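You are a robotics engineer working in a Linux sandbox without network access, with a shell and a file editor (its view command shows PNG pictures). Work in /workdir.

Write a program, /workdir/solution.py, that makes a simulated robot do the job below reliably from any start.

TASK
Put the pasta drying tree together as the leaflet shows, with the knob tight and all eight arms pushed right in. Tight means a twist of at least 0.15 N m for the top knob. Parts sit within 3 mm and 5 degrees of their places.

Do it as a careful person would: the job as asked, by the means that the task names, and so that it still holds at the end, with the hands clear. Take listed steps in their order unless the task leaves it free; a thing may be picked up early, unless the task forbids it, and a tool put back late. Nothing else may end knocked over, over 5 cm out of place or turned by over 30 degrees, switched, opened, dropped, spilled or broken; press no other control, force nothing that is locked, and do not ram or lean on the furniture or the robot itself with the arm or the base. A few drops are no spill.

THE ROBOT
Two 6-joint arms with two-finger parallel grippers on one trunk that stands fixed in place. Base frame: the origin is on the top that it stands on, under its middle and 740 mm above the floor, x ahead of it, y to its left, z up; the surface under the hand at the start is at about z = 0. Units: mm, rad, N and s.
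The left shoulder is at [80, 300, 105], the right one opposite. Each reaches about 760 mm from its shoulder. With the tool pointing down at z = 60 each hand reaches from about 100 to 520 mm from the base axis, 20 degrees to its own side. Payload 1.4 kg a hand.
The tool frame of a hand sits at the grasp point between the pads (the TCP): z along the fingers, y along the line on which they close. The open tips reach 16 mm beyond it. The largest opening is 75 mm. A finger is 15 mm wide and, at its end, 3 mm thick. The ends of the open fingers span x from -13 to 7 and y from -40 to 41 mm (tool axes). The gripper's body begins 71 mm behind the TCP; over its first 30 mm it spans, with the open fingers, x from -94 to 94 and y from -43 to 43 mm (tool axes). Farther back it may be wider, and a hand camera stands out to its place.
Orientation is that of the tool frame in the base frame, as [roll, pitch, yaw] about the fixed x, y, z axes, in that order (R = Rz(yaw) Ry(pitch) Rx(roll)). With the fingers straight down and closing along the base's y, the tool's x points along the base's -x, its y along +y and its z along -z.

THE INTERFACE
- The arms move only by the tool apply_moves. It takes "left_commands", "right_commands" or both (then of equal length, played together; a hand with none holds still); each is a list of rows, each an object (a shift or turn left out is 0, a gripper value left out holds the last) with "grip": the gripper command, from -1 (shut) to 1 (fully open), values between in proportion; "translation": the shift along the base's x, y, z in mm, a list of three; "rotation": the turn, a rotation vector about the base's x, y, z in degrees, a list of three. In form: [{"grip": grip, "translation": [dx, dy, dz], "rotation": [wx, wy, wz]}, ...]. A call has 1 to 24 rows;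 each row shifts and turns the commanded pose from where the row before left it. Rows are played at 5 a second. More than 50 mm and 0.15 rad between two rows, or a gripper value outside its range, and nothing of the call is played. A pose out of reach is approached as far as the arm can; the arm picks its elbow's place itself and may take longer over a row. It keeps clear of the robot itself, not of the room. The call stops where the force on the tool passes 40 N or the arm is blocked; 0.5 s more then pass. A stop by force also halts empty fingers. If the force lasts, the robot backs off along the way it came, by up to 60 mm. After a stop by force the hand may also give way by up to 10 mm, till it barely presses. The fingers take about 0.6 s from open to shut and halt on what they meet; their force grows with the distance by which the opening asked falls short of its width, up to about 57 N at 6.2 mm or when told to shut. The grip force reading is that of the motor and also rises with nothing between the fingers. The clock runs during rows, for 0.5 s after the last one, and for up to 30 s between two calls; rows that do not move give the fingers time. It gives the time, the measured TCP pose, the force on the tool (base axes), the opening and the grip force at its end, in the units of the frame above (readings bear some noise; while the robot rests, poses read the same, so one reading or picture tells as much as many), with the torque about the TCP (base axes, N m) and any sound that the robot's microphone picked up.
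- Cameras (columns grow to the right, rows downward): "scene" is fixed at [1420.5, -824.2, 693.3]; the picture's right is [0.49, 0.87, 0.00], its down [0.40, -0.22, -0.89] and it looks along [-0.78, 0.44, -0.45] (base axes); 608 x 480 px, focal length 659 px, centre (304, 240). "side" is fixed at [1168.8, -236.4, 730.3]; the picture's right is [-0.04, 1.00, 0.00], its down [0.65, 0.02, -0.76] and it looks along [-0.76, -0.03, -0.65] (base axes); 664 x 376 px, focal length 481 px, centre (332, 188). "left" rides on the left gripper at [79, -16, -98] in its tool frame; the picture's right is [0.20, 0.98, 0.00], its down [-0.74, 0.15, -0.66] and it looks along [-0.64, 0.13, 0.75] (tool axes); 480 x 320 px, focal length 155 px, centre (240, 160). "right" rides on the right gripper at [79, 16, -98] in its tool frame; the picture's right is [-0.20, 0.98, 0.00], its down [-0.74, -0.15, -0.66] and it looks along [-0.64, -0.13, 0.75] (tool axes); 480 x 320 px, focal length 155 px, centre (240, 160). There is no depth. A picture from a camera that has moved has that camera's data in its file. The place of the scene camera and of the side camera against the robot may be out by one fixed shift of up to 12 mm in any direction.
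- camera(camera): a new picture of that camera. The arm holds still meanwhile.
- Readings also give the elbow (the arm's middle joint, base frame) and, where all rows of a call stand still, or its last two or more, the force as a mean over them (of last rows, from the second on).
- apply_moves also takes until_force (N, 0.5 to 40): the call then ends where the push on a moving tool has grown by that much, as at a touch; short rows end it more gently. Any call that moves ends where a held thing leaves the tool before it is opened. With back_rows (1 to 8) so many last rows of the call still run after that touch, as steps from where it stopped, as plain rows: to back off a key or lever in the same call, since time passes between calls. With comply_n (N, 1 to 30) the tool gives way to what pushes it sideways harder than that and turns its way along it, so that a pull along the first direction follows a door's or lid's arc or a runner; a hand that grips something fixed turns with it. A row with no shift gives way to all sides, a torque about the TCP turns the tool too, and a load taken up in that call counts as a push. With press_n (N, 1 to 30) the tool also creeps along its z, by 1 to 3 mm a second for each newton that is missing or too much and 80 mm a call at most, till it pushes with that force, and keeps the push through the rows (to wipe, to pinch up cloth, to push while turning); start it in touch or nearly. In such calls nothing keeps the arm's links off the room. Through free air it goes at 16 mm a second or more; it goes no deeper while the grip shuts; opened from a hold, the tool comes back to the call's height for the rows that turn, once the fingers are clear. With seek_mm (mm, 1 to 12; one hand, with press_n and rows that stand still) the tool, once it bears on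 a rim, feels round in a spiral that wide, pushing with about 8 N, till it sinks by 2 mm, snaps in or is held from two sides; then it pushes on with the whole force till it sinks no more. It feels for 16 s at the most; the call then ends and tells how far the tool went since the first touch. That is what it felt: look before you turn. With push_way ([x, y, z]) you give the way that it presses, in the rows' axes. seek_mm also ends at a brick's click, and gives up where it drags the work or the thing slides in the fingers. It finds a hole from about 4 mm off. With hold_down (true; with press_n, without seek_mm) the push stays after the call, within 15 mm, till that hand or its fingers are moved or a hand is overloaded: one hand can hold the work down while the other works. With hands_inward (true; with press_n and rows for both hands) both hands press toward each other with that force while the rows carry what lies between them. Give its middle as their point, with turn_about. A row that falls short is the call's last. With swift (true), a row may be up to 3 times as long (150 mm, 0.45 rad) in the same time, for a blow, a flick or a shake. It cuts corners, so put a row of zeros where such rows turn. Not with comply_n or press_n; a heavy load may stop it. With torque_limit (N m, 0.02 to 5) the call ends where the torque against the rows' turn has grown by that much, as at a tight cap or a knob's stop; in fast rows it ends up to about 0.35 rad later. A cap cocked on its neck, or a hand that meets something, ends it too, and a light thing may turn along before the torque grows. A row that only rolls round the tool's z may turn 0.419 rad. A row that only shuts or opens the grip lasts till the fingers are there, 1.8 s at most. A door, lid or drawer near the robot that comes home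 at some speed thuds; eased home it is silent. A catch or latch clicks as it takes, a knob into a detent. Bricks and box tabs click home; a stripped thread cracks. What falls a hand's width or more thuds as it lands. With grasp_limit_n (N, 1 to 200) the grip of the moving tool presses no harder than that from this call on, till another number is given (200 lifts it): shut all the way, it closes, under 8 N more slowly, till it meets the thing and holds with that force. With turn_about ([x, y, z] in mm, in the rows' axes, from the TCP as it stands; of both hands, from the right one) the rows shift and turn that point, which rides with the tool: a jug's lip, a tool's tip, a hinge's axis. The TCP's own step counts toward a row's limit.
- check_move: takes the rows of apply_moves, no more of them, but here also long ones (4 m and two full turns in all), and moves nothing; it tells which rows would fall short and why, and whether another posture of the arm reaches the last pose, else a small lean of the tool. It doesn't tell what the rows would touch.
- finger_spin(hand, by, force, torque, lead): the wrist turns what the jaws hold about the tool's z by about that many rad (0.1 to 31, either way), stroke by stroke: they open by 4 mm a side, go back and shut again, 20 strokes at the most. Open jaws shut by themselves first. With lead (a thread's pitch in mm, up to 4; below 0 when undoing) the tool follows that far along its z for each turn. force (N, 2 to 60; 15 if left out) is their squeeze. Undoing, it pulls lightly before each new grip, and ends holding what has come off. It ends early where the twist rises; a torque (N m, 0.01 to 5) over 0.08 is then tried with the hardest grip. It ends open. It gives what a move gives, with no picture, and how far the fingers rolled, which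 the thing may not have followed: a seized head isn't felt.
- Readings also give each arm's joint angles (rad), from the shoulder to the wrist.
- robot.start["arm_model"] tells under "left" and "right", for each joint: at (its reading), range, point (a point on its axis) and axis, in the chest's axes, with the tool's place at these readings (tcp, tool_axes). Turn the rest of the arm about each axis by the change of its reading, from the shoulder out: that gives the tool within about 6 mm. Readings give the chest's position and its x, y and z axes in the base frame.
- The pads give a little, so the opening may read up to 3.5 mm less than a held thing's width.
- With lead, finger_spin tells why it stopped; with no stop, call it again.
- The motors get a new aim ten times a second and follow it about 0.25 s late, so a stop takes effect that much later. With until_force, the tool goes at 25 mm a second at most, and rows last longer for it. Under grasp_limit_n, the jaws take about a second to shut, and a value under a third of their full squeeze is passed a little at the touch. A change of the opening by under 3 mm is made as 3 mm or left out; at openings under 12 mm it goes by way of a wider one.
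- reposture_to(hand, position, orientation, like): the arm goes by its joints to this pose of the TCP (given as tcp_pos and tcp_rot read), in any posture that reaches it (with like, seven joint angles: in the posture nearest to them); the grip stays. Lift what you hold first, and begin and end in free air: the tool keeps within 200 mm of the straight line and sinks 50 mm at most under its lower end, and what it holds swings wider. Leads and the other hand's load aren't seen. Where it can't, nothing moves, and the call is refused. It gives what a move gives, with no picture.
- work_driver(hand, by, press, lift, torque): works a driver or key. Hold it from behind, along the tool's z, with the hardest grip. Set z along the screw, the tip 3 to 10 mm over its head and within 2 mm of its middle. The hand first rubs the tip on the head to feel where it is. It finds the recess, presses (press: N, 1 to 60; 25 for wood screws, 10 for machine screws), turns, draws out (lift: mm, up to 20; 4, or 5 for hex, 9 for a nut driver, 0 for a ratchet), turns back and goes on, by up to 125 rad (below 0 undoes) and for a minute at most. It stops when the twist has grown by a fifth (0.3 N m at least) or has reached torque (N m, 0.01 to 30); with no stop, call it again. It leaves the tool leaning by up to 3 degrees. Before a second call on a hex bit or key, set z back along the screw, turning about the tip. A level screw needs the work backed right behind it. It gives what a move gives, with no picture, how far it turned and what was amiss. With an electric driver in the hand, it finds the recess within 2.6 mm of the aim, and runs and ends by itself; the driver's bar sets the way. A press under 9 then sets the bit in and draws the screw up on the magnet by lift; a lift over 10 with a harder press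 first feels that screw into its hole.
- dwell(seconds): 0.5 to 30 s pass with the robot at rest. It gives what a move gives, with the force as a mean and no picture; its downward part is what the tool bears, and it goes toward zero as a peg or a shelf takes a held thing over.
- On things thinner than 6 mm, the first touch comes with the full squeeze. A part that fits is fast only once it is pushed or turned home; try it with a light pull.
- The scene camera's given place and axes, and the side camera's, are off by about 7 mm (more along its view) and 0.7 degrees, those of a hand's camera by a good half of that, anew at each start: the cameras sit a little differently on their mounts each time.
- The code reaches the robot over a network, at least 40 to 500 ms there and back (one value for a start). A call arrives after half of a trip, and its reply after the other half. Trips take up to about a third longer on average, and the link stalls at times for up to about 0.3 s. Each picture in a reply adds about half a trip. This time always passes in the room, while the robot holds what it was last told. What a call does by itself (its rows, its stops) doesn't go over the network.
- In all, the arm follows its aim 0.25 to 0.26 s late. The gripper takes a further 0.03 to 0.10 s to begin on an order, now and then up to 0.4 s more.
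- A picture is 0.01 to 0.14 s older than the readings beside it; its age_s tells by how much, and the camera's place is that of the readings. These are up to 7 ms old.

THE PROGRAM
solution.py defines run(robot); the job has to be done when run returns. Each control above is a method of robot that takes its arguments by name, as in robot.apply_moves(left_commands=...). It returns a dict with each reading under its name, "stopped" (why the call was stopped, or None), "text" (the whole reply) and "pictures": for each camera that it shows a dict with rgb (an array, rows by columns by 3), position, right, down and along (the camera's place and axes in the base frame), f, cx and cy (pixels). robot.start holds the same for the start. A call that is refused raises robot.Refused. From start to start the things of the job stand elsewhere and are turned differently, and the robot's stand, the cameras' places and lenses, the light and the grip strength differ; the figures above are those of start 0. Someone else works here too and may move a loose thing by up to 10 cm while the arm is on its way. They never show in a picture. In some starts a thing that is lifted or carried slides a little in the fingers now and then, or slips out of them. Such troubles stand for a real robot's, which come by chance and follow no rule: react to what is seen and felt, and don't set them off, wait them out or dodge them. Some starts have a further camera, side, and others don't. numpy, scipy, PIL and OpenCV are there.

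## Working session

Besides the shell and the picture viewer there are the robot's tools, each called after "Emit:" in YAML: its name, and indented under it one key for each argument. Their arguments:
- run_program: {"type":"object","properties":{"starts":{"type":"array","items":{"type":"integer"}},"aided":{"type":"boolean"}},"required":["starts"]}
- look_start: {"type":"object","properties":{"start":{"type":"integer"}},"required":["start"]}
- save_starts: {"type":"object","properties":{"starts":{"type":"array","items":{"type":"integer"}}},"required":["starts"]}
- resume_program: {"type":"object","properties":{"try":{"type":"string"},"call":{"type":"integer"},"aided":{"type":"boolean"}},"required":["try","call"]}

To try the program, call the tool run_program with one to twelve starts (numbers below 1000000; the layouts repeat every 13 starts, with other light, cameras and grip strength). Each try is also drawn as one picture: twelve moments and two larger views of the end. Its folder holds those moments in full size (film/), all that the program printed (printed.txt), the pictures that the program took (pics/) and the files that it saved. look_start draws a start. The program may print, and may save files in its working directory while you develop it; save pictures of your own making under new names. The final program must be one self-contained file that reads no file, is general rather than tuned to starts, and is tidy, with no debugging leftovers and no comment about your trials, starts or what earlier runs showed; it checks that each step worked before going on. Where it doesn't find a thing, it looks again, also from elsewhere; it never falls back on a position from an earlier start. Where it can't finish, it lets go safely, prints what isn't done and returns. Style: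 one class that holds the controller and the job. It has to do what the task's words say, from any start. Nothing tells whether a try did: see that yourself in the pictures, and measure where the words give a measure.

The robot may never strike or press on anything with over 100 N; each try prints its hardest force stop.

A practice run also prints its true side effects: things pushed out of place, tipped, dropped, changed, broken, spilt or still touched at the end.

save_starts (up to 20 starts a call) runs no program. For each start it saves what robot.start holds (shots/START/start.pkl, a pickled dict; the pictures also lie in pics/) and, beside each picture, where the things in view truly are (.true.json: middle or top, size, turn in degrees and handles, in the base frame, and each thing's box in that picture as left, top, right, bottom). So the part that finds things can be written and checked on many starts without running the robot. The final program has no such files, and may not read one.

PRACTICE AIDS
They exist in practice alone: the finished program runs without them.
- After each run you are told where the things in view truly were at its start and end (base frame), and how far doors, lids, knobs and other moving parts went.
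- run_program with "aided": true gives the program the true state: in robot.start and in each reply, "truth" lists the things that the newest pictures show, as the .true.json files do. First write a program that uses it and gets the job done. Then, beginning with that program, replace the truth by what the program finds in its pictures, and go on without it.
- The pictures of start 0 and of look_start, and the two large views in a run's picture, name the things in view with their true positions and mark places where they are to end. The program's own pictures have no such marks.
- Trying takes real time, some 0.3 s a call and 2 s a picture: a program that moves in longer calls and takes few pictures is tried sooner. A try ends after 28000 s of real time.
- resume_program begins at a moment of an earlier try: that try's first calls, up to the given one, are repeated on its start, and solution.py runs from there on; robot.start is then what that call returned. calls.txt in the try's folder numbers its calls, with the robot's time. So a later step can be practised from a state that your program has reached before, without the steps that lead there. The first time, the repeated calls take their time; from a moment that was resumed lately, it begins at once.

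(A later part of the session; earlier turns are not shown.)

```bash
cd /workdir && cat src/control.py
```

```text
# ---------------------------------------------------------------- the controller and the job

class Failure(Exception):
    """A step didn't work."""


class NoWay(Failure):
    """An arm can't get to where it is wanted."""


# A part's seat is a pose in its base's frame. Coming from above, it meets the base at the height of the mouth when
# it is still depth above that seat, and passes over the base from clear on. Seated, it can turn by play degrees.
Joint = namedtuple('Joint', 'base seat mouth depth clear play')


class Assembler:
    """Drives the two arms and builds the tree."""

    JOINTS = {'upper foot': Joint('lower foot', rz(np.pi / 2), 30, 30, 30, (0, 0, 0.3)),
              'post': Joint('upper foot', shift(z=2), 30, 28, 28, (1, 1, 0.4)),
              'pale hub': Joint('post', shift(z=208), 290, 82, 92, (0.2, 0.2, 0.5)),
              'collar': Joint('post', shift(z=234), 290, 56, 66, (0, 0, 0)),
              'dark hub': Joint('post', shift(z=264) @ rz(np.pi / 4), 290, 26, 36, (0.2, 0.2, 0.5)),
              'knob': Joint('post', shift(z=298), 300, 2, 10, (0.2, 0.2, 0))}
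    ASIDE = np.array([0, 0, 1.5, -1.5, 1.2j, -1.2j, 3, -3])  # along and across the line of sight
    TRIES = 8

    DITHER = np.repeat([1.55, -1.42, 1.29, -1.17, 1.05, -0.94, 0.83, -0.72, 0.6, -0.45, 0, 0], 2)[:-1]
    DITHER_WAYS = np.array([1, 1, -1, 1, -1, 1])
    PARKED = {hand: DEG * np.array([(azimuth, *bend, 72, 0, 0) for bend in ((-12, 65), (-28, 70), (15, 60), (-18, 48))
                                    for azimuth in ways])
              for hand, ways in zip(HANDS, ((10, 30, 55, -5), (-25, -10, -40, -60, 5, 20)))}
    STATIONS = {'right': ((-30, -1), (0, -1), (30, -1), (25, 1), (-10, 1), (-45, 1)),
                'left': ((-70, -1), (-40, -1), (-10, -1), (20, -1))}

    def __init__(self, robot):
        self.robot, self.reply = robot, robot.start
        self.rng = np.random.default_rng(0)
        self.world = World(robot.start, self.rng)
        self.room = Room(self.world, self.rng)
        self.overheads = [camera for camera in self.world.cameras if camera not in HANDS]
        self.aim = {hand: read_pose(robot.start, hand) for hand in HANDS}
        self.sag, self.adrift = {hand: np.zeros(6) for hand in HANDS}, set()
        self.trail = {hand: deque(maxlen=24) for hand in HANDS}
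        self.held, self.width = dict.fromkeys(HANDS), {}
        self.bracing = self.working = self.site = None
        self.arms = dict.fromkeys((hub, i) for hub in ('pale hub', 'dark hub') for i in range(4))
        self.explored = self.tight = self.checked = False

    # ------------------------------------------------------------ moving

    def call(self, name, **arguments):
        try:
            self.reply = getattr(self.robot, name)(**arguments)
        except self.robot.Refused as refused:
            raise Failure(str(refused)) from refused
        self.world.hear(self.reply)
        return self.reply

    def rows(self, hand, commands):
        """The rows for joint commands, rounded as the robot takes them, and the commanded pose at which they end."""
        aim, rows = self.aim[hand], []
        for T in fk(hand, commands):
            step, turn = (T - aim)[:3, 3].round(1), (rotvec(T @ inv(aim)) / DEG).round(2)
            aim = pose(Rotation.from_rotvec(turn * DEG).as_matrix() @ aim[:3, :3], aim[:3, 3] + step)
            rows.append({'translation': step.tolist(), 'rotation': turn.tolist()})
        return rows, aim

    def send(self, hand, rows, aim, **options):
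        """Plays rows that end at a commanded pose. False if they are cut short, which leaves that pose adrift."""
        reply = self.call('apply_moves', **{hand + '_commands': rows}, **options)
        halted = reply['stopped'] or 'out of reach' in reply['text']
        self.aim[hand] = read_pose(reply, hand) if halted else aim
        if halted:
            self.adrift.add(hand)
        return not halted and 'leant on' not in reply['text']

    def play(self, hand, commands, vetted=True):
        """Plays joint commands, one for each row; long steps are split."""
        q = np.vstack([ik(hand, self.aim[hand]), np.clip(commands, Q_LOW + 0.02, Q_HIGH - 0.02)])
        far, turn = gap(fk(hand, q[:-1]), fk(hand, q[1:]))
        splits = np.ceil(np.maximum(far / 46, turn / 0.138) + 1e-9)
        times = np.concatenate([i + np.arange(1, n + 1) / n for i, n in enumerate(splits)])
        q = np.array([np.interp(times, np.arange(len(q)), joint) for joint in q.T]).T
        for first in range(0, len(q), 24):
            batch = q[first:first + 24]
            if vetted:
                self.vet(hand, batch)
            played = self.send(hand, *self.rows(hand, batch))
            self.check_holds()
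            if not played:
                raise Failure(f'a move of the {hand} arm was hindered')

    def vet(self, hand, commands):
        """Asks the robot about moves that pass close to itself, and keeps farther from what it objects to."""
        world, room = self.world, self.room
        if room.rooms(hand, commands, hand_balls(hand, 75), None, [world.arm_balls(OTHER[hand])]).min() < 40:
            text = self.robot.check_move(**{hand + '_commands': self.rows(hand, commands)[0]})['text']
            short = re.search(r'fall short: row (\d+)', text)
            if short:
                if 'other arm' in text:
                    room.elbow_room += 10
                else:
                    room.body_room += 3
                    room.refused[hand].append(ik(hand, world.arm(hand, commands[int(short.group(1)) - 1])[0]))
                raise NoWay(f'the {hand} arm would come too near the robot')

    def check_holds(self):
        for hand, part in self.held.items():
            if part and self.world.opening[hand] < self.width[hand] - 5:
                self.held[hand] = None
                self.world.lose(part)
                raise Failure(f'the {part.name} slipped out of the fingers')

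    def effort(self, hand, q):
        """How far the command has to lie beyond the readings to carry the load."""
        frames, part, torque = chain(hand, q), self.held[hand], 0
        if part:
            torque = torques(frames, apply(frames[-1] @ part.pose, part.shape.middle), part.shape.weight * EZ)
        return SAG + self.sag[hand] + torque / STIFFNESS

    def track(self, hand, readings):
        """Commands that lead the readings by the joints' friction."""
        q = self.world.joints[hand]
        lead = np.clip((ik(hand, self.aim[hand]) - self.effort(hand, q) - q) / friction(hand, q), -1, 1)
        commands = []
        for wanted in readings:
            lead, q = np.clip(lead + (wanted - q) / (0.12 * DEG), -1, 1), wanted
            commands.append(q + self.effort(hand, q) + friction(hand, q) * lead)
        return np.array(commands)

    def follow(self, hand, path, pace=42.0, vetted=True):
        """Goes through true joint angles, slowly at both ends."""
        readings = np.array([self.world.joints[hand]] + [self.world.readings_for(hand, T) for T in fk(hand, path[1:])])
        marks = np.r_[0, np.cumsum(norm(np.diff(readings, axis=0) * JOINT_REACH) + 1e-6)]
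        stops = [0.0]
        while stops[-1] < marks[-1]:
            stops.append(stops[-1] + min(pace, 8 + stops[-1], 5 + 0.45 * (marks[-1] - stops[-1])))
        stops += [marks[-1]] * 2
        if marks[-1] > 0.5:
            readings = np.array([np.interp(stops[1:], marks, joint) for joint in readings.T]).T
            self.play(hand, self.track(hand, readings), vetted)

    def slide(self, hand, *poses, pace=18.0, vetted=True):
        """Goes in straight lines through true tool poses."""
        stops = [self.world.place(hand)]
        for T in poses:
            stops += list(blend(stops[-1], T, np.linspace(0, 1, int(gap(stops[-1], T)[0] / 15) + 2)[1:]))
        self.follow(hand, ik(hand, np.array(stops)), pace, vetted)

    def back_out(self, hand, *poses):
        """Slides out of a tight place, as far as the robot allows, and goes on if that is cut short."""
        for _ in range(3):
            with suppress(Failure):
                return self.slide(hand, *poses, vetted=False)

    def shake(self, hand, readings, lag=0):
        """Goes to some readings with a dying shake, which frees the joints of their friction."""
        strokes = np.outer(self.DITHER, friction(hand, readings) * self.DITHER_WAYS)
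        self.play(hand, readings + self.effort(hand, readings) + strokes + lag)

    def realign(self, hand):
        """If a move was cut short, finds the commanded pose again from where a shake leaves the arm."""
        if hand in self.adrift:
            self.sag[hand] = np.zeros(6)
            self.shake(hand, self.world.joints[hand])
            self.aim[hand] = fk(hand, self.world.joints[hand] + self.effort(hand, self.world.joints[hand]))
            self.adrift.discard(hand)

    def settle(self, hand, T, learning=0.6):
        """Comes to rest at a true pose, and learns from what is left how far the joints sag there."""
        wanted = self.world.readings_for(hand, T)
        self.shake(hand, wanted)
        self.sag[hand] += learning * np.clip(wanted - self.world.joints[hand], -DEG, DEG)

    def home_in(self, hand, T, *limits):
        """Settles at a true pose once for each limit that the hand is farther off than, in mm or in degrees."""
        for limit in limits:
            miss, turn = gap(self.world.place(hand), T)
            if miss > limit or turn > limit * DEG:
                self.settle(hand, T)

    def ease(self, hand, T):
        """Goes a short way straight to a true pose, without lagging aside."""
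        wanted = self.world.readings_for(hand, T)
        self.shake(hand, wanted, np.outer(ramp(np.arange(len(self.DITHER)), 13, 0), self.world.joints[hand] - wanted))

    def centre(self, hand, tool, tip, way, cameras):
        """Lines up the held part's tip with a way that it is to go; tool gives the pose for that, as last seen."""
        def miss():
            point = apply(self.held[hand].pose, tip)
            return norm(np.cross(apply(self.world.place(hand), point) - apply(tool(), point), way))
        for _ in range(3):
            for _ in range(3):
                self.settle(hand, tool())
                if miss() < 0.9:
                    break
            self.look(*cameras)
            self.say('  centred %.1f' % miss()) #D
            if miss() < 1.2:
                break

    def approach(self, hand, T, way):
        """Comes to a true pose along a way, and on the last stretch makes up for what the arm lags."""
        self.slide(hand, moved(T, -1.5 * way), moved(T, -way))
        self.sag[hand] += np.clip(self.world.readings_for(hand, moved(T, -way)) - self.world.joints[hand], -DEG, DEG)
        self.slide(hand, T)

    def grip(self, hand, opening, force=200):
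        self.send(hand, [{'grip': float(np.clip(opening / 37.5 - 1, -1, 1))}] * 2, self.aim[hand], grasp_limit_n=force)
        return self.world.opening[hand]

    def posture(self, hand):
        return ik(hand, self.world.place(hand))

    def carried(self, hand, opening):
        """The balls of a hand and of what it holds, in the tool's frame."""
        part, balls = self.held[hand], [hand_balls(hand, opening)]
        if part:
            balls.append(np.column_stack([carry(part.pose, part.shape.balls), part.shape.balls[:, 3]]))
        return np.vstack(balls)

    def arm_at(self, hand, tools):
        """The balls of an arm and of what it holds, at these tool poses."""
        centres, radii = arm_balls(chain(hand, ik(hand, np.array(tools))), self.carried(hand, 75))
        return centres.reshape(-1, 3), np.tile(radii, len(tools))

    def freedom(self, hand, reserved=()):
        """The room that an arm has at any joint angles, as things stand and with some balls reserved."""
        return partial(self.room.rooms, hand, carried=self.carried(hand, self.world.opening[hand]),
                       scene=self.room.scene([self.held[hand]]), others=[self.world.arm_balls(OTHER[hand]), *reserved])

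    def go(self, hand, goal, must=True):
        """Goes to true joint angles by a free way; if it must, slowly by a narrow one. If the tree is missed at its
        place, it is looked for first."""
        foot = self.world.part['lower foot']
        if foot.fitted and not foot.known:
            self.look(*self.overheads)
        for margin in (22, 16, 11) if must else (22,):
            for _ in range(4):
                path = self.room.route(self.posture(hand), goal, self.freedom(hand), self.trail[hand], margin)
                if path is None:
                    break
                self.sag[hand] *= np.exp(-norm(path[-1] - path[0]))
                with suppress(NoWay):
                    self.follow(hand, path, 2 * margin - 2)
                    self.trail[hand].extend(np.hstack(np.linspace(path[:-1], path[1:], 4)[1:]).reshape(-1, 6))
                    return self.realign(hand)
        raise NoWay(f'there is no free way for the {hand} arm')

    def park(self, hand, reserved=()):
        """Draws an arm up and out of the other one's way."""
        rooms = np.minimum(self.freedom(hand, reserved)(self.PARKED[hand]), (30, 30, 30, 45))
        self.go(hand, self.PARKED[hand][(3 * rooms[:, :3].min(1) + rooms[:, 3]).argmax()])

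    def travel(self, hand, *tools):
        """Goes to the first of some tool poses; the other arm makes room for all of them, unless it is bracing."""
        q, other = ik(hand, np.array(tools)), OTHER[hand]
        self.working = hand, q[-1]
        if self.bracing != other:
            if self.freedom(hand)(q)[:, 3].min() > 20:
                with suppress(NoWay):
                    return self.go(hand, q[0], must=False)
            reserved = [self.arm_at(hand, tools)]
            try:
                self.park(other, reserved)
            except NoWay:
                self.park(hand)
                self.park(other, reserved)
        self.go(hand, q[0])

    # ------------------------------------------------------------ looking

    def snap(self, camera):
        return self.world.develop(camera, self.robot.camera(camera=camera)['pictures'][camera])

    def look(self, *cameras):
        """Takes pictures; gives the parts that they show where these are thought to be."""
        return set().union(*(self.world.see(camera, self.snap(camera)) for camera in cameras))

    def expect(self, part, *cameras):
        """True if a part, or the tree that it is built into, shows in its place; a dowel may lie askew there. If it
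        plainly isn't there, the step fails."""
        world, root = self.world, part.root()
        signs = {other for other in world.family(root) if part.fitted and other.fitted} | {part}
        for _ in range(3):
            if signs & self.look(*cameras):
                return True
            if part in world.dowels:
                world.loosen(part, sigmas((2.5, 2.5, 1), (2, 2, 0)))
        if part.misses > 1:
            self.look(*self.overheads)
        if part.misses > 1:
            if not part.fitted:
                world.lose(root if root.misses > 1 and not root.fitted else part)
            raise Failure(f"the {part.name} isn't where it was")
        return False

    def view(self, hand, targets, near, far, liking, reserved=()):
        """Takes a hand's camera to where it shows these points, clear of reserved balls. True if it got there."""
        candidates = self.room.viewpoints(hand, targets.mean(0), near, far, liking)[:350]
        if not len(candidates):
            return False
        candidates = candidates[self.freedom(hand, reserved)(candidates).min(1) > 18][:40]
        shown = [self.world.shows(hand, T, targets) for T in fk(hand, candidates)]
        for i in np.argsort(np.arange(len(shown)) / 120 - np.array(shown))[:3]:
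            if shown[i] >= 0.5:
                with suppress(NoWay):
                    self.go(hand, candidates[i], must=False)
                    return True
        return False

    def overlook(self, place, near, far, side=0 * EZ):
        """Takes the nearest hand that can to where it looks down on a place, best from one side. Gives that hand."""
        ring = place + 40 * rz(circle(6))[:, :3, 0]
        for hand in sorted(HANDS, key=lambda hand: norm(BASE[hand] - place) + 1000 * bool(self.held[hand])):
            if self.view(hand, ring, near, far, lambda away: 3 * away @ (EZ + side)):
                return hand
        return None

    def look_at(self, place, near=200, far=330):
        """Looks down on a place; gives the parts seen."""
        hand = self.overlook(place, near, far)
        return self.chart(hand, self.snap(hand)) if hand else set()

    def scout(self, place, near=250, far=450, sought=()):
        """Looks at a place from all round, and maps the room anew. Gives a finder for each picture."""
        finders = []
        for side in rz(circle(4))[:, :3, 0]:
            if hand := self.overlook(place, near, far, 0.6 * side):
                self.chart(hand, picture := self.snap(hand))
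                finders.append(self.world.finder(hand, picture, sought))
        self.room.remap()
        return finders

    def locate(self, part):
        """Looks for a thing until its place is known: where it was last, at patches that weren't made out, and
        all over the table. A part that has strayed may lean on others, and is looked at from all round."""
        world, room, root = self.world, self.room, part.root()
        if root.known and not root.strayed:
            return
        last = apply(world.place(root), root.shape.middle) * [1, 1, 0]
        self.look(*world.cameras)
        cells = [np.r_[cell, 0] for cell in room.cells[::20, ::20][room.table[::20, ::20] > 0]]
        hints = [hint for some in world.hints.values() for hint in some if room.lookup(room.table, hint[None, :2]) > 0]
        hints, cells = (sorted(some, key=lambda place: norm(place - last)) for some in (hints, cells))
        likely = [last] * root.strayed + hints
        for i, place in enumerate(likely + cells):
            self.say('SEARCH', root.name, place, root.known) #D
            if not root.known:
                self.look_at(place)
            if root.strayed and len(world.family(root)) == 1 and (root.known or i < min(3, len(likely))):
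                self.trace(root, apply(world.place(root), root.shape.middle) if root.known else place)
            if root.known:
                root.strayed = False
                return
        raise Failure(f"the {root.name} isn't to be found")

    def trace(self, part, place):
        """Finds how a part lies near a place, even if it isn't flat on the table."""
        world, room = self.world, self.room
        if finders := self.scout(place * [1, 1, 0], 200, 330, [part]):
            litter = Litter(part.shape, finders, place, partial(room.lookup, room.top), room.scene([part]), self.rng)
            T = litter.find([world.place(part)] if part.known else [])
            self.say('TRACE', part.name, part.known, len(finders), T is not None and (apply(T, part.shape.middle), T[2, :3])) #D
            if T is not None:
                world.lay(part, T, sigmas(1.5, 1.5))

    def rise(self, hand):
        """Goes up from the start, leaning the tool as the wrist needs it. An arm that is swung aside keeps its hand
        narrow and turned away from the middle of the table."""
        start, azimuth = read_pose(self.reply, hand), self.world.joints[hand][0]
        facing = rz(azimuth)
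        heights = np.linspace(start[2, 3], 345, 12)
        lean = facing @ ry(-np.interp(heights, (start[2, 3], 250, 345), (0, 34, 55)) * DEG) @ inv(facing)
        commands = ik(hand, moved(lean @ pose(start[:3, :3]), start[:3, 3] + np.outer(heights - start[2, 3], EZ)))
        commands += azimuth * np.outer(ramp(np.arange(12), -1, 2), (0.15, 0, 0, 0, -0.16, -0.6))
        self.grip(hand, 4)
        self.play(hand, np.vstack([commands[:1], commands, commands[-1:], commands[-1:]]))

    def chart(self, camera, picture):
        self.room.note(camera, picture)
        return self.world.see(camera, picture)

    def record(self, camera):
        """Takes a picture to be kept with the readings of its time."""
        return camera, self.robot.camera(camera=camera)['pictures'][camera], self.reply

    def sweep(self):
        """Takes each hand's camera over the table, above all that stands there. Gives the records."""
        records = []
        for hand, stations in self.STATIONS.items():
            for azimuth, side in stations:
                with suppress(NoWay):
                    goal = np.array([azimuth, 1, 72, 75, -29 * side, 108 * side]) * DEG
                    self.follow(hand, np.array([self.posture(hand), goal]), 60)
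                    records.append(self.record(hand))
        return records

    def explore(self):
        """Finds the parts and maps the table. As a false match in the first picture would lead all later ones astray,
        the pictures are studied in several orders, and the order in which most parts are seen again is kept."""
        for hand in HANDS:
            if self.world.place(hand)[2, 3] < 300:
                self.rise(hand)
            self.grip(hand, 75)
        start = self.robot.start
        first = {camera: (camera, shot, start) for camera, shot in start['pictures'].items()}
        far, near = [self.record(camera) for camera in self.overheads], [self.record(hand) for hand in HANDS]
        swept = self.sweep()
        near = [first.pop(hand) for hand in HANDS] + near + swept
        merits = {}
        for order in (far + near, far[::-1] + near[::-1], near + far, near[::-1] + far[::-1]):
            world = World(start, self.rng)
            merits[world] = sum(len(world.see(*seen)) for seen in world.recall(order))
        self.say('ORDERS', list(merits.values())) #D
        self.world = max(merits, key=merits.get)
        self.room = Room(self.world, self.rng)
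        for seen in self.world.recall([*first.values(), *far, *swept]):
            self.room.note(*seen)
        self.world.hear(self.reply)
        self.room.remap()
        self.explored = True
```

```bash
cd /workdir && cat src/arms.py src/knob.py
```

```text
    # ------------------------------------------------------------ the arms of the tree

    SOCKETS = rz(circle(4)) @ shift(29, 0, 13) @ ry(np.pi / 2)  # at the mouth, with z outward and x downward
    DEPTH = 17

    def mouth(self, socket):
        return self.world.place(self.world.part[socket[0]]) @ self.SOCKETS[socket[1]]

    def aim_at(self, socket):
        """The pose of a dowel that is right in a socket, and the way out of there."""
        mouth = self.mouth(socket)
        return mouth @ shift(z=85 - self.DEPTH), 40 * mouth[:3, 2]

    def transfers(self, goals, starts):
        """What it costs to get a dowel to each rated goal from each rated start, directly or by way of the table."""
        leaving, taking = ([min(50, *(cost.min() for cost, _ in rated.values())) for rated in some]
                           for some in (goals, starts))
        direct = [[self.choose(self.world.dowels[0], start, goal)[0] for start in starts] for goal in goals]
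        return np.minimum(direct, 40 + np.add.outer(leaving, taking))

    def pair(self):
        """The dowel and the socket to take next, such that those left over suit one another even if they come last."""
        world = self.world
        sockets = [socket for socket, dowel in self.arms.items() if not dowel]
        due = [socket for socket in sockets if socket[0] == sockets[0][0]]
        for hand, dowel in self.held.items():
            if dowel:
                return dowel, min(due, key=lambda socket: self.twins(hand, *self.aim_at(socket))[1].min())
        dowels = [dowel for dowel in world.dowels if not dowel.fitted]
        for dowel in dowels:
            self.locate(dowel)

        def crowd(filled):
            return self.room.scene(dowels) + [(dowel.shape, self.aim_at(socket)[0]) for socket in filled]

        def rates_last(socket):
            others = set(due if socket in due else sockets) - {socket}
            return self.rates(dowels[0], *self.aim_at(socket), crowd(others))
        now = self.transfers([self.rates(dowels[-1], *self.aim_at(socket)) for socket in due],
                             [self.rates_here(loose) for loose in dowels])
        last = self.transfers([rates_last(socket) for socket in sockets],
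                              [self.rates_here(loose, crowd(sockets)) for loose in dowels])
        last += 6 * ramp(np.array([norm((world.place(loose) - self.site)[:2, 3]) for loose in dowels]), 350, 150)

        def total(choice):
            rest = np.delete(np.delete(last, choice[0], 0), choice[1], 1)
            return now[choice] + 0.7 * rest[linear_sum_assignment(rest)].sum()
        i, j = min(np.ndindex(now.shape), key=total)
        self.say('PAIR', sockets[i], world.dowels.index(dowels[j]), '%.1f' % now[i, j], last[linear_sum_assignment(last)].round()) #D
        return dowels[j], sockets[i]

    def add_arm(self):
        self.locate(self.world.part['post'])
        dowel, socket = self.pair()
        self.plant(self.fetch(dowel, *self.aim_at(socket)), socket)

    def plant(self, hand, socket):
        """Pushes the held dowel into a socket, following the tree as it gives way, until it goes no deeper."""
        world, dowel, hub = self.world, self.held[hand], self.world.part[socket[0]]
        mouth = self.mouth(socket)
        seat = inv(mouth) @ self.twin(hand, *self.aim_at(socket))
        tip, lift = apply(inv(seat), -self.DEPTH * EZ), 0.6

        def tool(depth):
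            return self.mouth(socket) @ moved(seat, (-lift * (depth < 9), 0, self.DEPTH - depth)) @ inv(dowel.pose)

        def offset():
            """How far the dowel's tip is above, beside and inside the mouth."""
            return apply(inv(self.mouth(socket)) @ world.place(dowel), tip) * [-1, 1, -1]

        def look():
            world.jog(hub, 0.9)
            world.jog(dowel, 0.4)
            self.look(*cameras)
            self.say('  pushed', offset(), self.truth_in(hub, self.SOCKETS[socket[1]])) #D
            return offset()[2]

        def push():
            """Pushes from just before the mouth. True if the tip gets to the bottom."""
            start, before = self.mouth(socket), 0
            self.ease(hand, tool(5))
            for count in range(11):
                depth = look()
                short, given = self.DEPTH - depth, -(inv(start) @ self.mouth(socket))[2, 3]
                self.say('   given %.1f' % given) #D
                if depth - before < 1 and short < 3.2 and given > 3 * max(1, short):
                    return True
                if given > 20 or (depth < 0 and (given > 12 or count > 3)):
                    break
                goal, before = tool(depth + np.clip(13 - given, 1, 6)), depth
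                self.slide(hand, blend(world.place(hand), goal, np.array(0.45)))
                self.settle(hand, goal, 0.8)
            return False

        def withdraw():
            """Draws the tip out of the socket, though the tree follows it some way, and sees where it ends."""
            for _ in range(3):
                self.back_out(hand, moved(world.place(hand), (20 + max(offset()[2], 0)) * mouth[:3, 2]))
                world.loosen(dowel, sigmas((0, 0, 2), 0))
                if look() < -5:
                    break

        def insert():
            for _ in range(3):
                self.slide(hand, tool(-8))
                self.centre(hand, partial(tool, -8), tip, mouth[:3, 2], cameras)
                sag = self.sag[hand].copy()
                try:
                    if push():
                        return
                finally:
                    self.sag[hand] = sag
                withdraw()
            raise Failure("an arm doesn't go right in")

        planned = tool(-30)
        self.travel(hand, planned, tool(25))
        self.examine(hand)
        across = unit(np.cross(world.place(world.cameras[hand])[:3, 3] - mouth[:3, 3], mouth[:3, 2]))
        cameras = self.watch(hand, apply(mouth, np.outer((2, 14, 40), EZ)),
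                             [tool(-30), tool(25), tool(20) @ shift(z=-self.BACK)], 110,
                             lambda away: 3 * (away @ across) ** 2 - 3 * (away @ mouth[:3, 2] - 0.45) ** 2)
        self.confirm(hub, cameras, planned, partial(tool, -30))
        self.say('PLANT', hand, socket, cameras, offset(), ik(hand, tool(0)) / DEG) #D
        try:
            self.slide(hand, tool(-24))
            insert()
        except Failure:
            if self.held[hand]:
                self.back_out(hand, tool(-30))
            world.jog(hub)
            raise
        pivot = self.SOCKETS[socket[1]] @ shift(z=-8)
        world.reset(dowel, hub, pivot @ ry(3 * DEG) @ shift(z=93 - self.DEPTH), sigmas((0.2, 0.2, 1.5), 0.1),
                    scatter(sigmas((0, 0, 0.3), (0.3, 0.3, 0)), shift(z=-76)))
        world.loosen(dowel, sigmas(0, (1, 1, 0)), world.place(hub) @ pivot)
        self.release(hand, self.gape(12, mouth[:3, 2]))
        world.jog(hub)
        self.expect(dowel, *cameras)
        self.say('PLANTED', socket, '%.1f' % self.depth(socket, dowel), self.truth_in(hub, self.SOCKETS[socket[1]])) #D
        self.arms[socket], dowel.fitted, self.checked = dowel, True, False

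    def depth(self, socket, dowel):
        return -(inv(self.mouth(socket)) @ self.world.place(dowel) @ shift(z=-85))[2, 3]

    def check_arms(self):
        """Looks at each arm once more. It may have swung in its socket; if it is gone or has crept out, it has to be
        put in again."""
        world = self.world
        for dowel in self.arms.values():
            world.loosen(dowel, sigmas((0, 0, 2.5), 0))
        seen = Counter()
        for socket, dowel in self.arms.items():
            for _ in range(4):
                if seen[dowel] < 2:
                    world.loosen(dowel, sigmas(0, (2, 0.5, 0)), self.mouth(socket) @ shift(z=-8))
                    seen.update(self.look_at(apply(self.mouth(socket), 70 * EZ), 170, 300))
        for socket, dowel in self.arms.items():
            self.say('CHECK', socket, seen[dowel], dowel.misses, '%.1f' % self.depth(socket, dowel), self.truth_in(world.part[socket[0]], self.SOCKETS[socket[1]])) #D
            gone = not seen[dowel] and dowel.misses > 1
            if gone or self.depth(socket, dowel) < self.DEPTH - 3.7:
                self.arms[socket], dowel.fitted = None, False
            if gone:
                world.lose(dowel)
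        self.checked = True

    # ------------------------------------------------------------ the job

    def todo(self):
        """The steps that aren't done yet, in the leaflet's order."""
        part = self.world.part
        steps = [('look over the table', self.explored, self.explore),
                 ('lay the lower foot', part['lower foot'].fitted, self.lay_foot)]
        steps += [(f'fit the {name}', part[name].fitted, self.start_knob if name == 'knob' else partial(self.fit, name))
                  for name in self.JOINTS]
        steps += [('tighten the knob', self.tight, self.tighten)]
        steps += [(f'push in arm {i + 1}', i < sum(map(bool, self.arms.values())), self.add_arm) for i in range(8)]
        steps += [('check the arms', self.checked, self.check_arms)]
        return [(name, step) for name, done, step in steps if not done]

    def recover(self):
        """Gets the arms out of the way after a failure, and takes a fresh look."""
        world = self.world
        if self.working:
            self.room.shunned[self.working[0]].append(self.working[1])
        self.call('dwell', seconds=1)
        with suppress(Failure):
            self.check_holds()
        if self.explored:
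            for hand in HANDS:
                with suppress(Failure):
                    self.park(hand)
            self.look(*world.cameras)

    def finish(self):
        """Puts down what is still held and draws both arms back."""
        for hand in HANDS if self.explored else ():
            for _ in range(3):
                with suppress(Failure):
                    if self.held[hand]:
                        self.put(hand, self.spots(self.held[hand], 400))
                    self.park(hand)
                    break

    def assemble(self):
        tries, failure = Counter(), None
        while (todo := self.todo()) and tries[todo[0][0]] < self.TRIES:
            name, step = todo[0]
            tries[name] += 1
            self.say('STEP', name, tries[name]) #D
            try:
                if failure:
                    self.recover()
                self.working = None
                step()
                self.room.forgive()
                failure = None
            except Failure as error:
                failure = error
                self.say('FAILURE', error) #D
        self.finish()
        if todo:
            print(f"Not done: {', '.join(name for name, _ in todo)}.", f'At the last try {failure}.' if failure else '')


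def run(robot):
    Assembler(robot).assemble()

    # ------------------------------------------------------------ the knob

    KNOB_HOME, KNOB_GAPE, STEP = 292, 56, 5 * DEG
    KNOB_GRASPS = shift(z=22) @ ry(np.pi - np.arange(50, 95, 10) * DEG)
    TIGHT, DRAG = 0.25, 0.10  # N m: the twist aimed for, and the least that the wrists' friction adds to its reading

    def arc(self, hand, axis, grasps):
        """The tool poses, in clockwise order, of the grasp that can go farthest round an upright axis."""
        count = round(2 * np.pi / self.STEP)
        tools = axis @ rz(-circle(count))[:, None] @ grasps
        flat, scene = tools.reshape(-1, 4, 4), self.room.scene([self.world.part['knob']])
        cost = self.strain(hand, np.array([flat, moved(flat, 22 * EZ)]), self.KNOB_GAPE, scene)
        runs = np.zeros((2 * count, len(grasps)), int)
        for i, row in enumerate(np.tile(cost.reshape(count, -1) < max(4, cost.min() + 3), (2, 1))):
            runs[i] = (runs[i - 1] + 1) * row
        end, best = np.unravel_index(runs.argmax(), runs.shape)
        return tools[np.arange(end - min(runs.max(), 26) + 1, end + 1) % count, best]

    def start_knob(self):
        """Sets the knob on its stud and gives it a first turn."""
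        world, joint = self.world, self.JOINTS['knob']
        knob, post = world.part['knob'], world.part['post']
        self.locate(post)
        top = world.place(post) @ joint.seat
        hand = self.fetch(knob, top, 22 * EZ)
        arc = self.arc(hand, top, inv(knob.pose)[None])
        ends = np.array([arc @ shift(z=-self.BACK)])
        arc = arc[:1 + np.flatnonzero(np.isfinite(self.strain(hand, ends, self.KNOB_GAPE, None))).max(initial=-1)][-13:]
        self.say('first turn', len(arc)) #D
        if len(arc) < 5:
            self.put(hand, self.spots(knob, 400))
            raise Failure("the knob can't be turned as it is held")
        seats = inv(world.place(post)) @ arc @ knob.pose
        cameras = self.mate(hand, joint, seats[0])
        with suppress(Failure):
            self.slide(hand, *(world.place(post) @ moved(seats[1:], -2 * EZ) @ inv(knob.pose)))
        self.seat(knob, joint, cameras)

    def brace(self, hand, reserved):
        """The best grasp for holding the post still, clear of reserved balls, and its cost."""
        post = self.world.part['post']
        poses, _, costs, _ = post.shape.grasps
        grasps = (post.shape.symmetries[:, None] @ poses).reshape(-1, 4, 4)
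        tools = self.world.place(post) @ grasps
        cost = np.tile(costs, 4) + self.fitness(hand, tools, 0.1 * EZ, 28, self.room.scene([post]))
        if (fit := np.isfinite(cost)).any():
            cost[fit] -= 0.3 * self.room.rooms(hand, ik(hand, tools[fit]), hand_balls(hand, 50), None, [reserved])[:, 3]
        return cost.min(), grasps[cost.argmin()]

    def tighten(self):
        """Screws the knob down with one hand while the other holds the post."""
        world, knob, plans = self.world, self.world.part['knob'], []
        self.locate(knob)
        for hand in HANDS:
            if len(arc := self.arc(hand, world.place(knob), self.KNOB_GRASPS)):
                cost, grasp = self.brace(OTHER[hand], self.arm_at(hand, arc[::3]))
                plans.append((cost + 150 / len(arc) + 3 * len(self.room.shunned[hand]), hand, grasp))
                self.say('TIGHTEN', hand, len(arc), cost) #D
        cost, hand, grasp = min(plans, key=lambda plan: plan[0], default=(np.inf, None, None))
        if np.isinf(cost):
            raise Failure('there is no way to turn the knob')
        self.grip(hand, self.KNOB_GAPE)
        self.park(hand)
        self.take(OTHER[hand], world.part['post'], grasp, 28, 50, 40)
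        self.bracing = OTHER[hand]
        try:
            self.visit_knob(hand)
        finally:
            self.bracing = None
            self.release(OTHER[hand], 50)
            world.jog(knob)
        self.tight = True

    def visit_knob(self, hand):
        """Brings the fingers round the knob, screws it down and takes them away again."""
        world, knob = self.world, self.world.part['knob']
        arc = inv(world.place(knob)) @ self.arc(hand, world.place(knob), self.KNOB_GRASPS)
        self.say('arc', len(arc)) #D
        if len(arc) < 6:
            self.working = hand, self.posture(hand)
            raise Failure('there is no room to turn the knob')
        middle = len(arc) // 2
        entries = np.array([moved(arc[middle] @ shift(z=-back), up * EZ) for back, up in ((30, 30), (0, 40), (50, 0))])
        entry = entries[self.strain(hand, world.place(knob) @ entries[None], 75, self.room.scene()).argmin()]
        self.travel(hand, world.place(knob) @ entry, world.place(knob) @ arc[middle])
        world.jog(knob)
        self.expect(knob, hand)
        try:
            self.slide(hand, *(world.place(knob) @ np.array([entry, *arc[middle::-1]])))
            self.screw(hand, arc)
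        finally:
            self.grip(hand, self.KNOB_GAPE)
            at = gap(world.place(knob) @ arc, world.place(hand))[1].argmin()
            way = arc[np.linspace(at, middle, abs(at - middle) + 1).astype(int)]
            self.back_out(hand, *(world.place(knob) @ np.array([*way, entry])))

    def screw(self, hand, arc):
        """Turns the knob stroke by stroke, from the arc's start, until both wrists feel that it is tight."""
        world, knob = self.world, self.world.part['knob']
        drags, hard = [self.DRAG], 0
        for _ in range(round(10 * 2 * np.pi / self.STEP / (len(arc) - 1))):
            world.jog(knob, 0.5)
            world.loosen(knob, sigmas((0, 0, 0.1), 0))
            self.expect(knob, hand)
            self.realign(hand)
            self.home_in(hand, world.place(knob) @ arc[0], 2.5, 3.5, 4.5)
            self.say(' stroke', untwist(inv(world.place(knob) @ arc[0]) @ world.place(hand)) * U, knob.pose[:3, 3], self.true('knob')) #D
            if not 29 < self.grip(hand, 0, 45 if hard < 2 else 200) < 37:
                if world.opening[hand] < 20 and knob.misses > 1:
                    world.lose(knob)
                raise Failure('the fingers missed the knob')
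            down = knob.pose[2, 3] < self.KNOB_HOME + 1.8
            for stretch in np.array_split(arc[1:], len(arc) // 6 if down or hard else 1):
                self.slide(hand, *(world.place(knob) @ stretch), pace=30)
                reading = (self.reply[hand + '_moment'][2] - self.reply[OTHER[hand] + '_moment'][2]) / 2
                torque = reading - max(self.DRAG, np.median(drags))
                self.say('   twist %.2f' % torque, self.reply[hand + '_moment'][2], self.reply[OTHER[hand] + '_moment'][2], self.reply[hand + '_ft_force']) #D
                if (down or hard > 1) and torque > (self.TIGHT if hard < 5 else 0.7 * self.TIGHT):
                    return
            self.grip(hand, self.KNOB_GAPE)
            if torque > 0.1:
                hard += 1
            else:
                drags.append(reading)
            knob.pose[2, 3] = max(knob.pose[2, 3] - (len(arc) - 1) * self.STEP / (2 * np.pi), self.KNOB_HOME - 0.3)
            self.slide(hand, *(world.place(knob) @ arc[-2::-1]), pace=40)
        raise Failure("the knob doesn't get tight")
```

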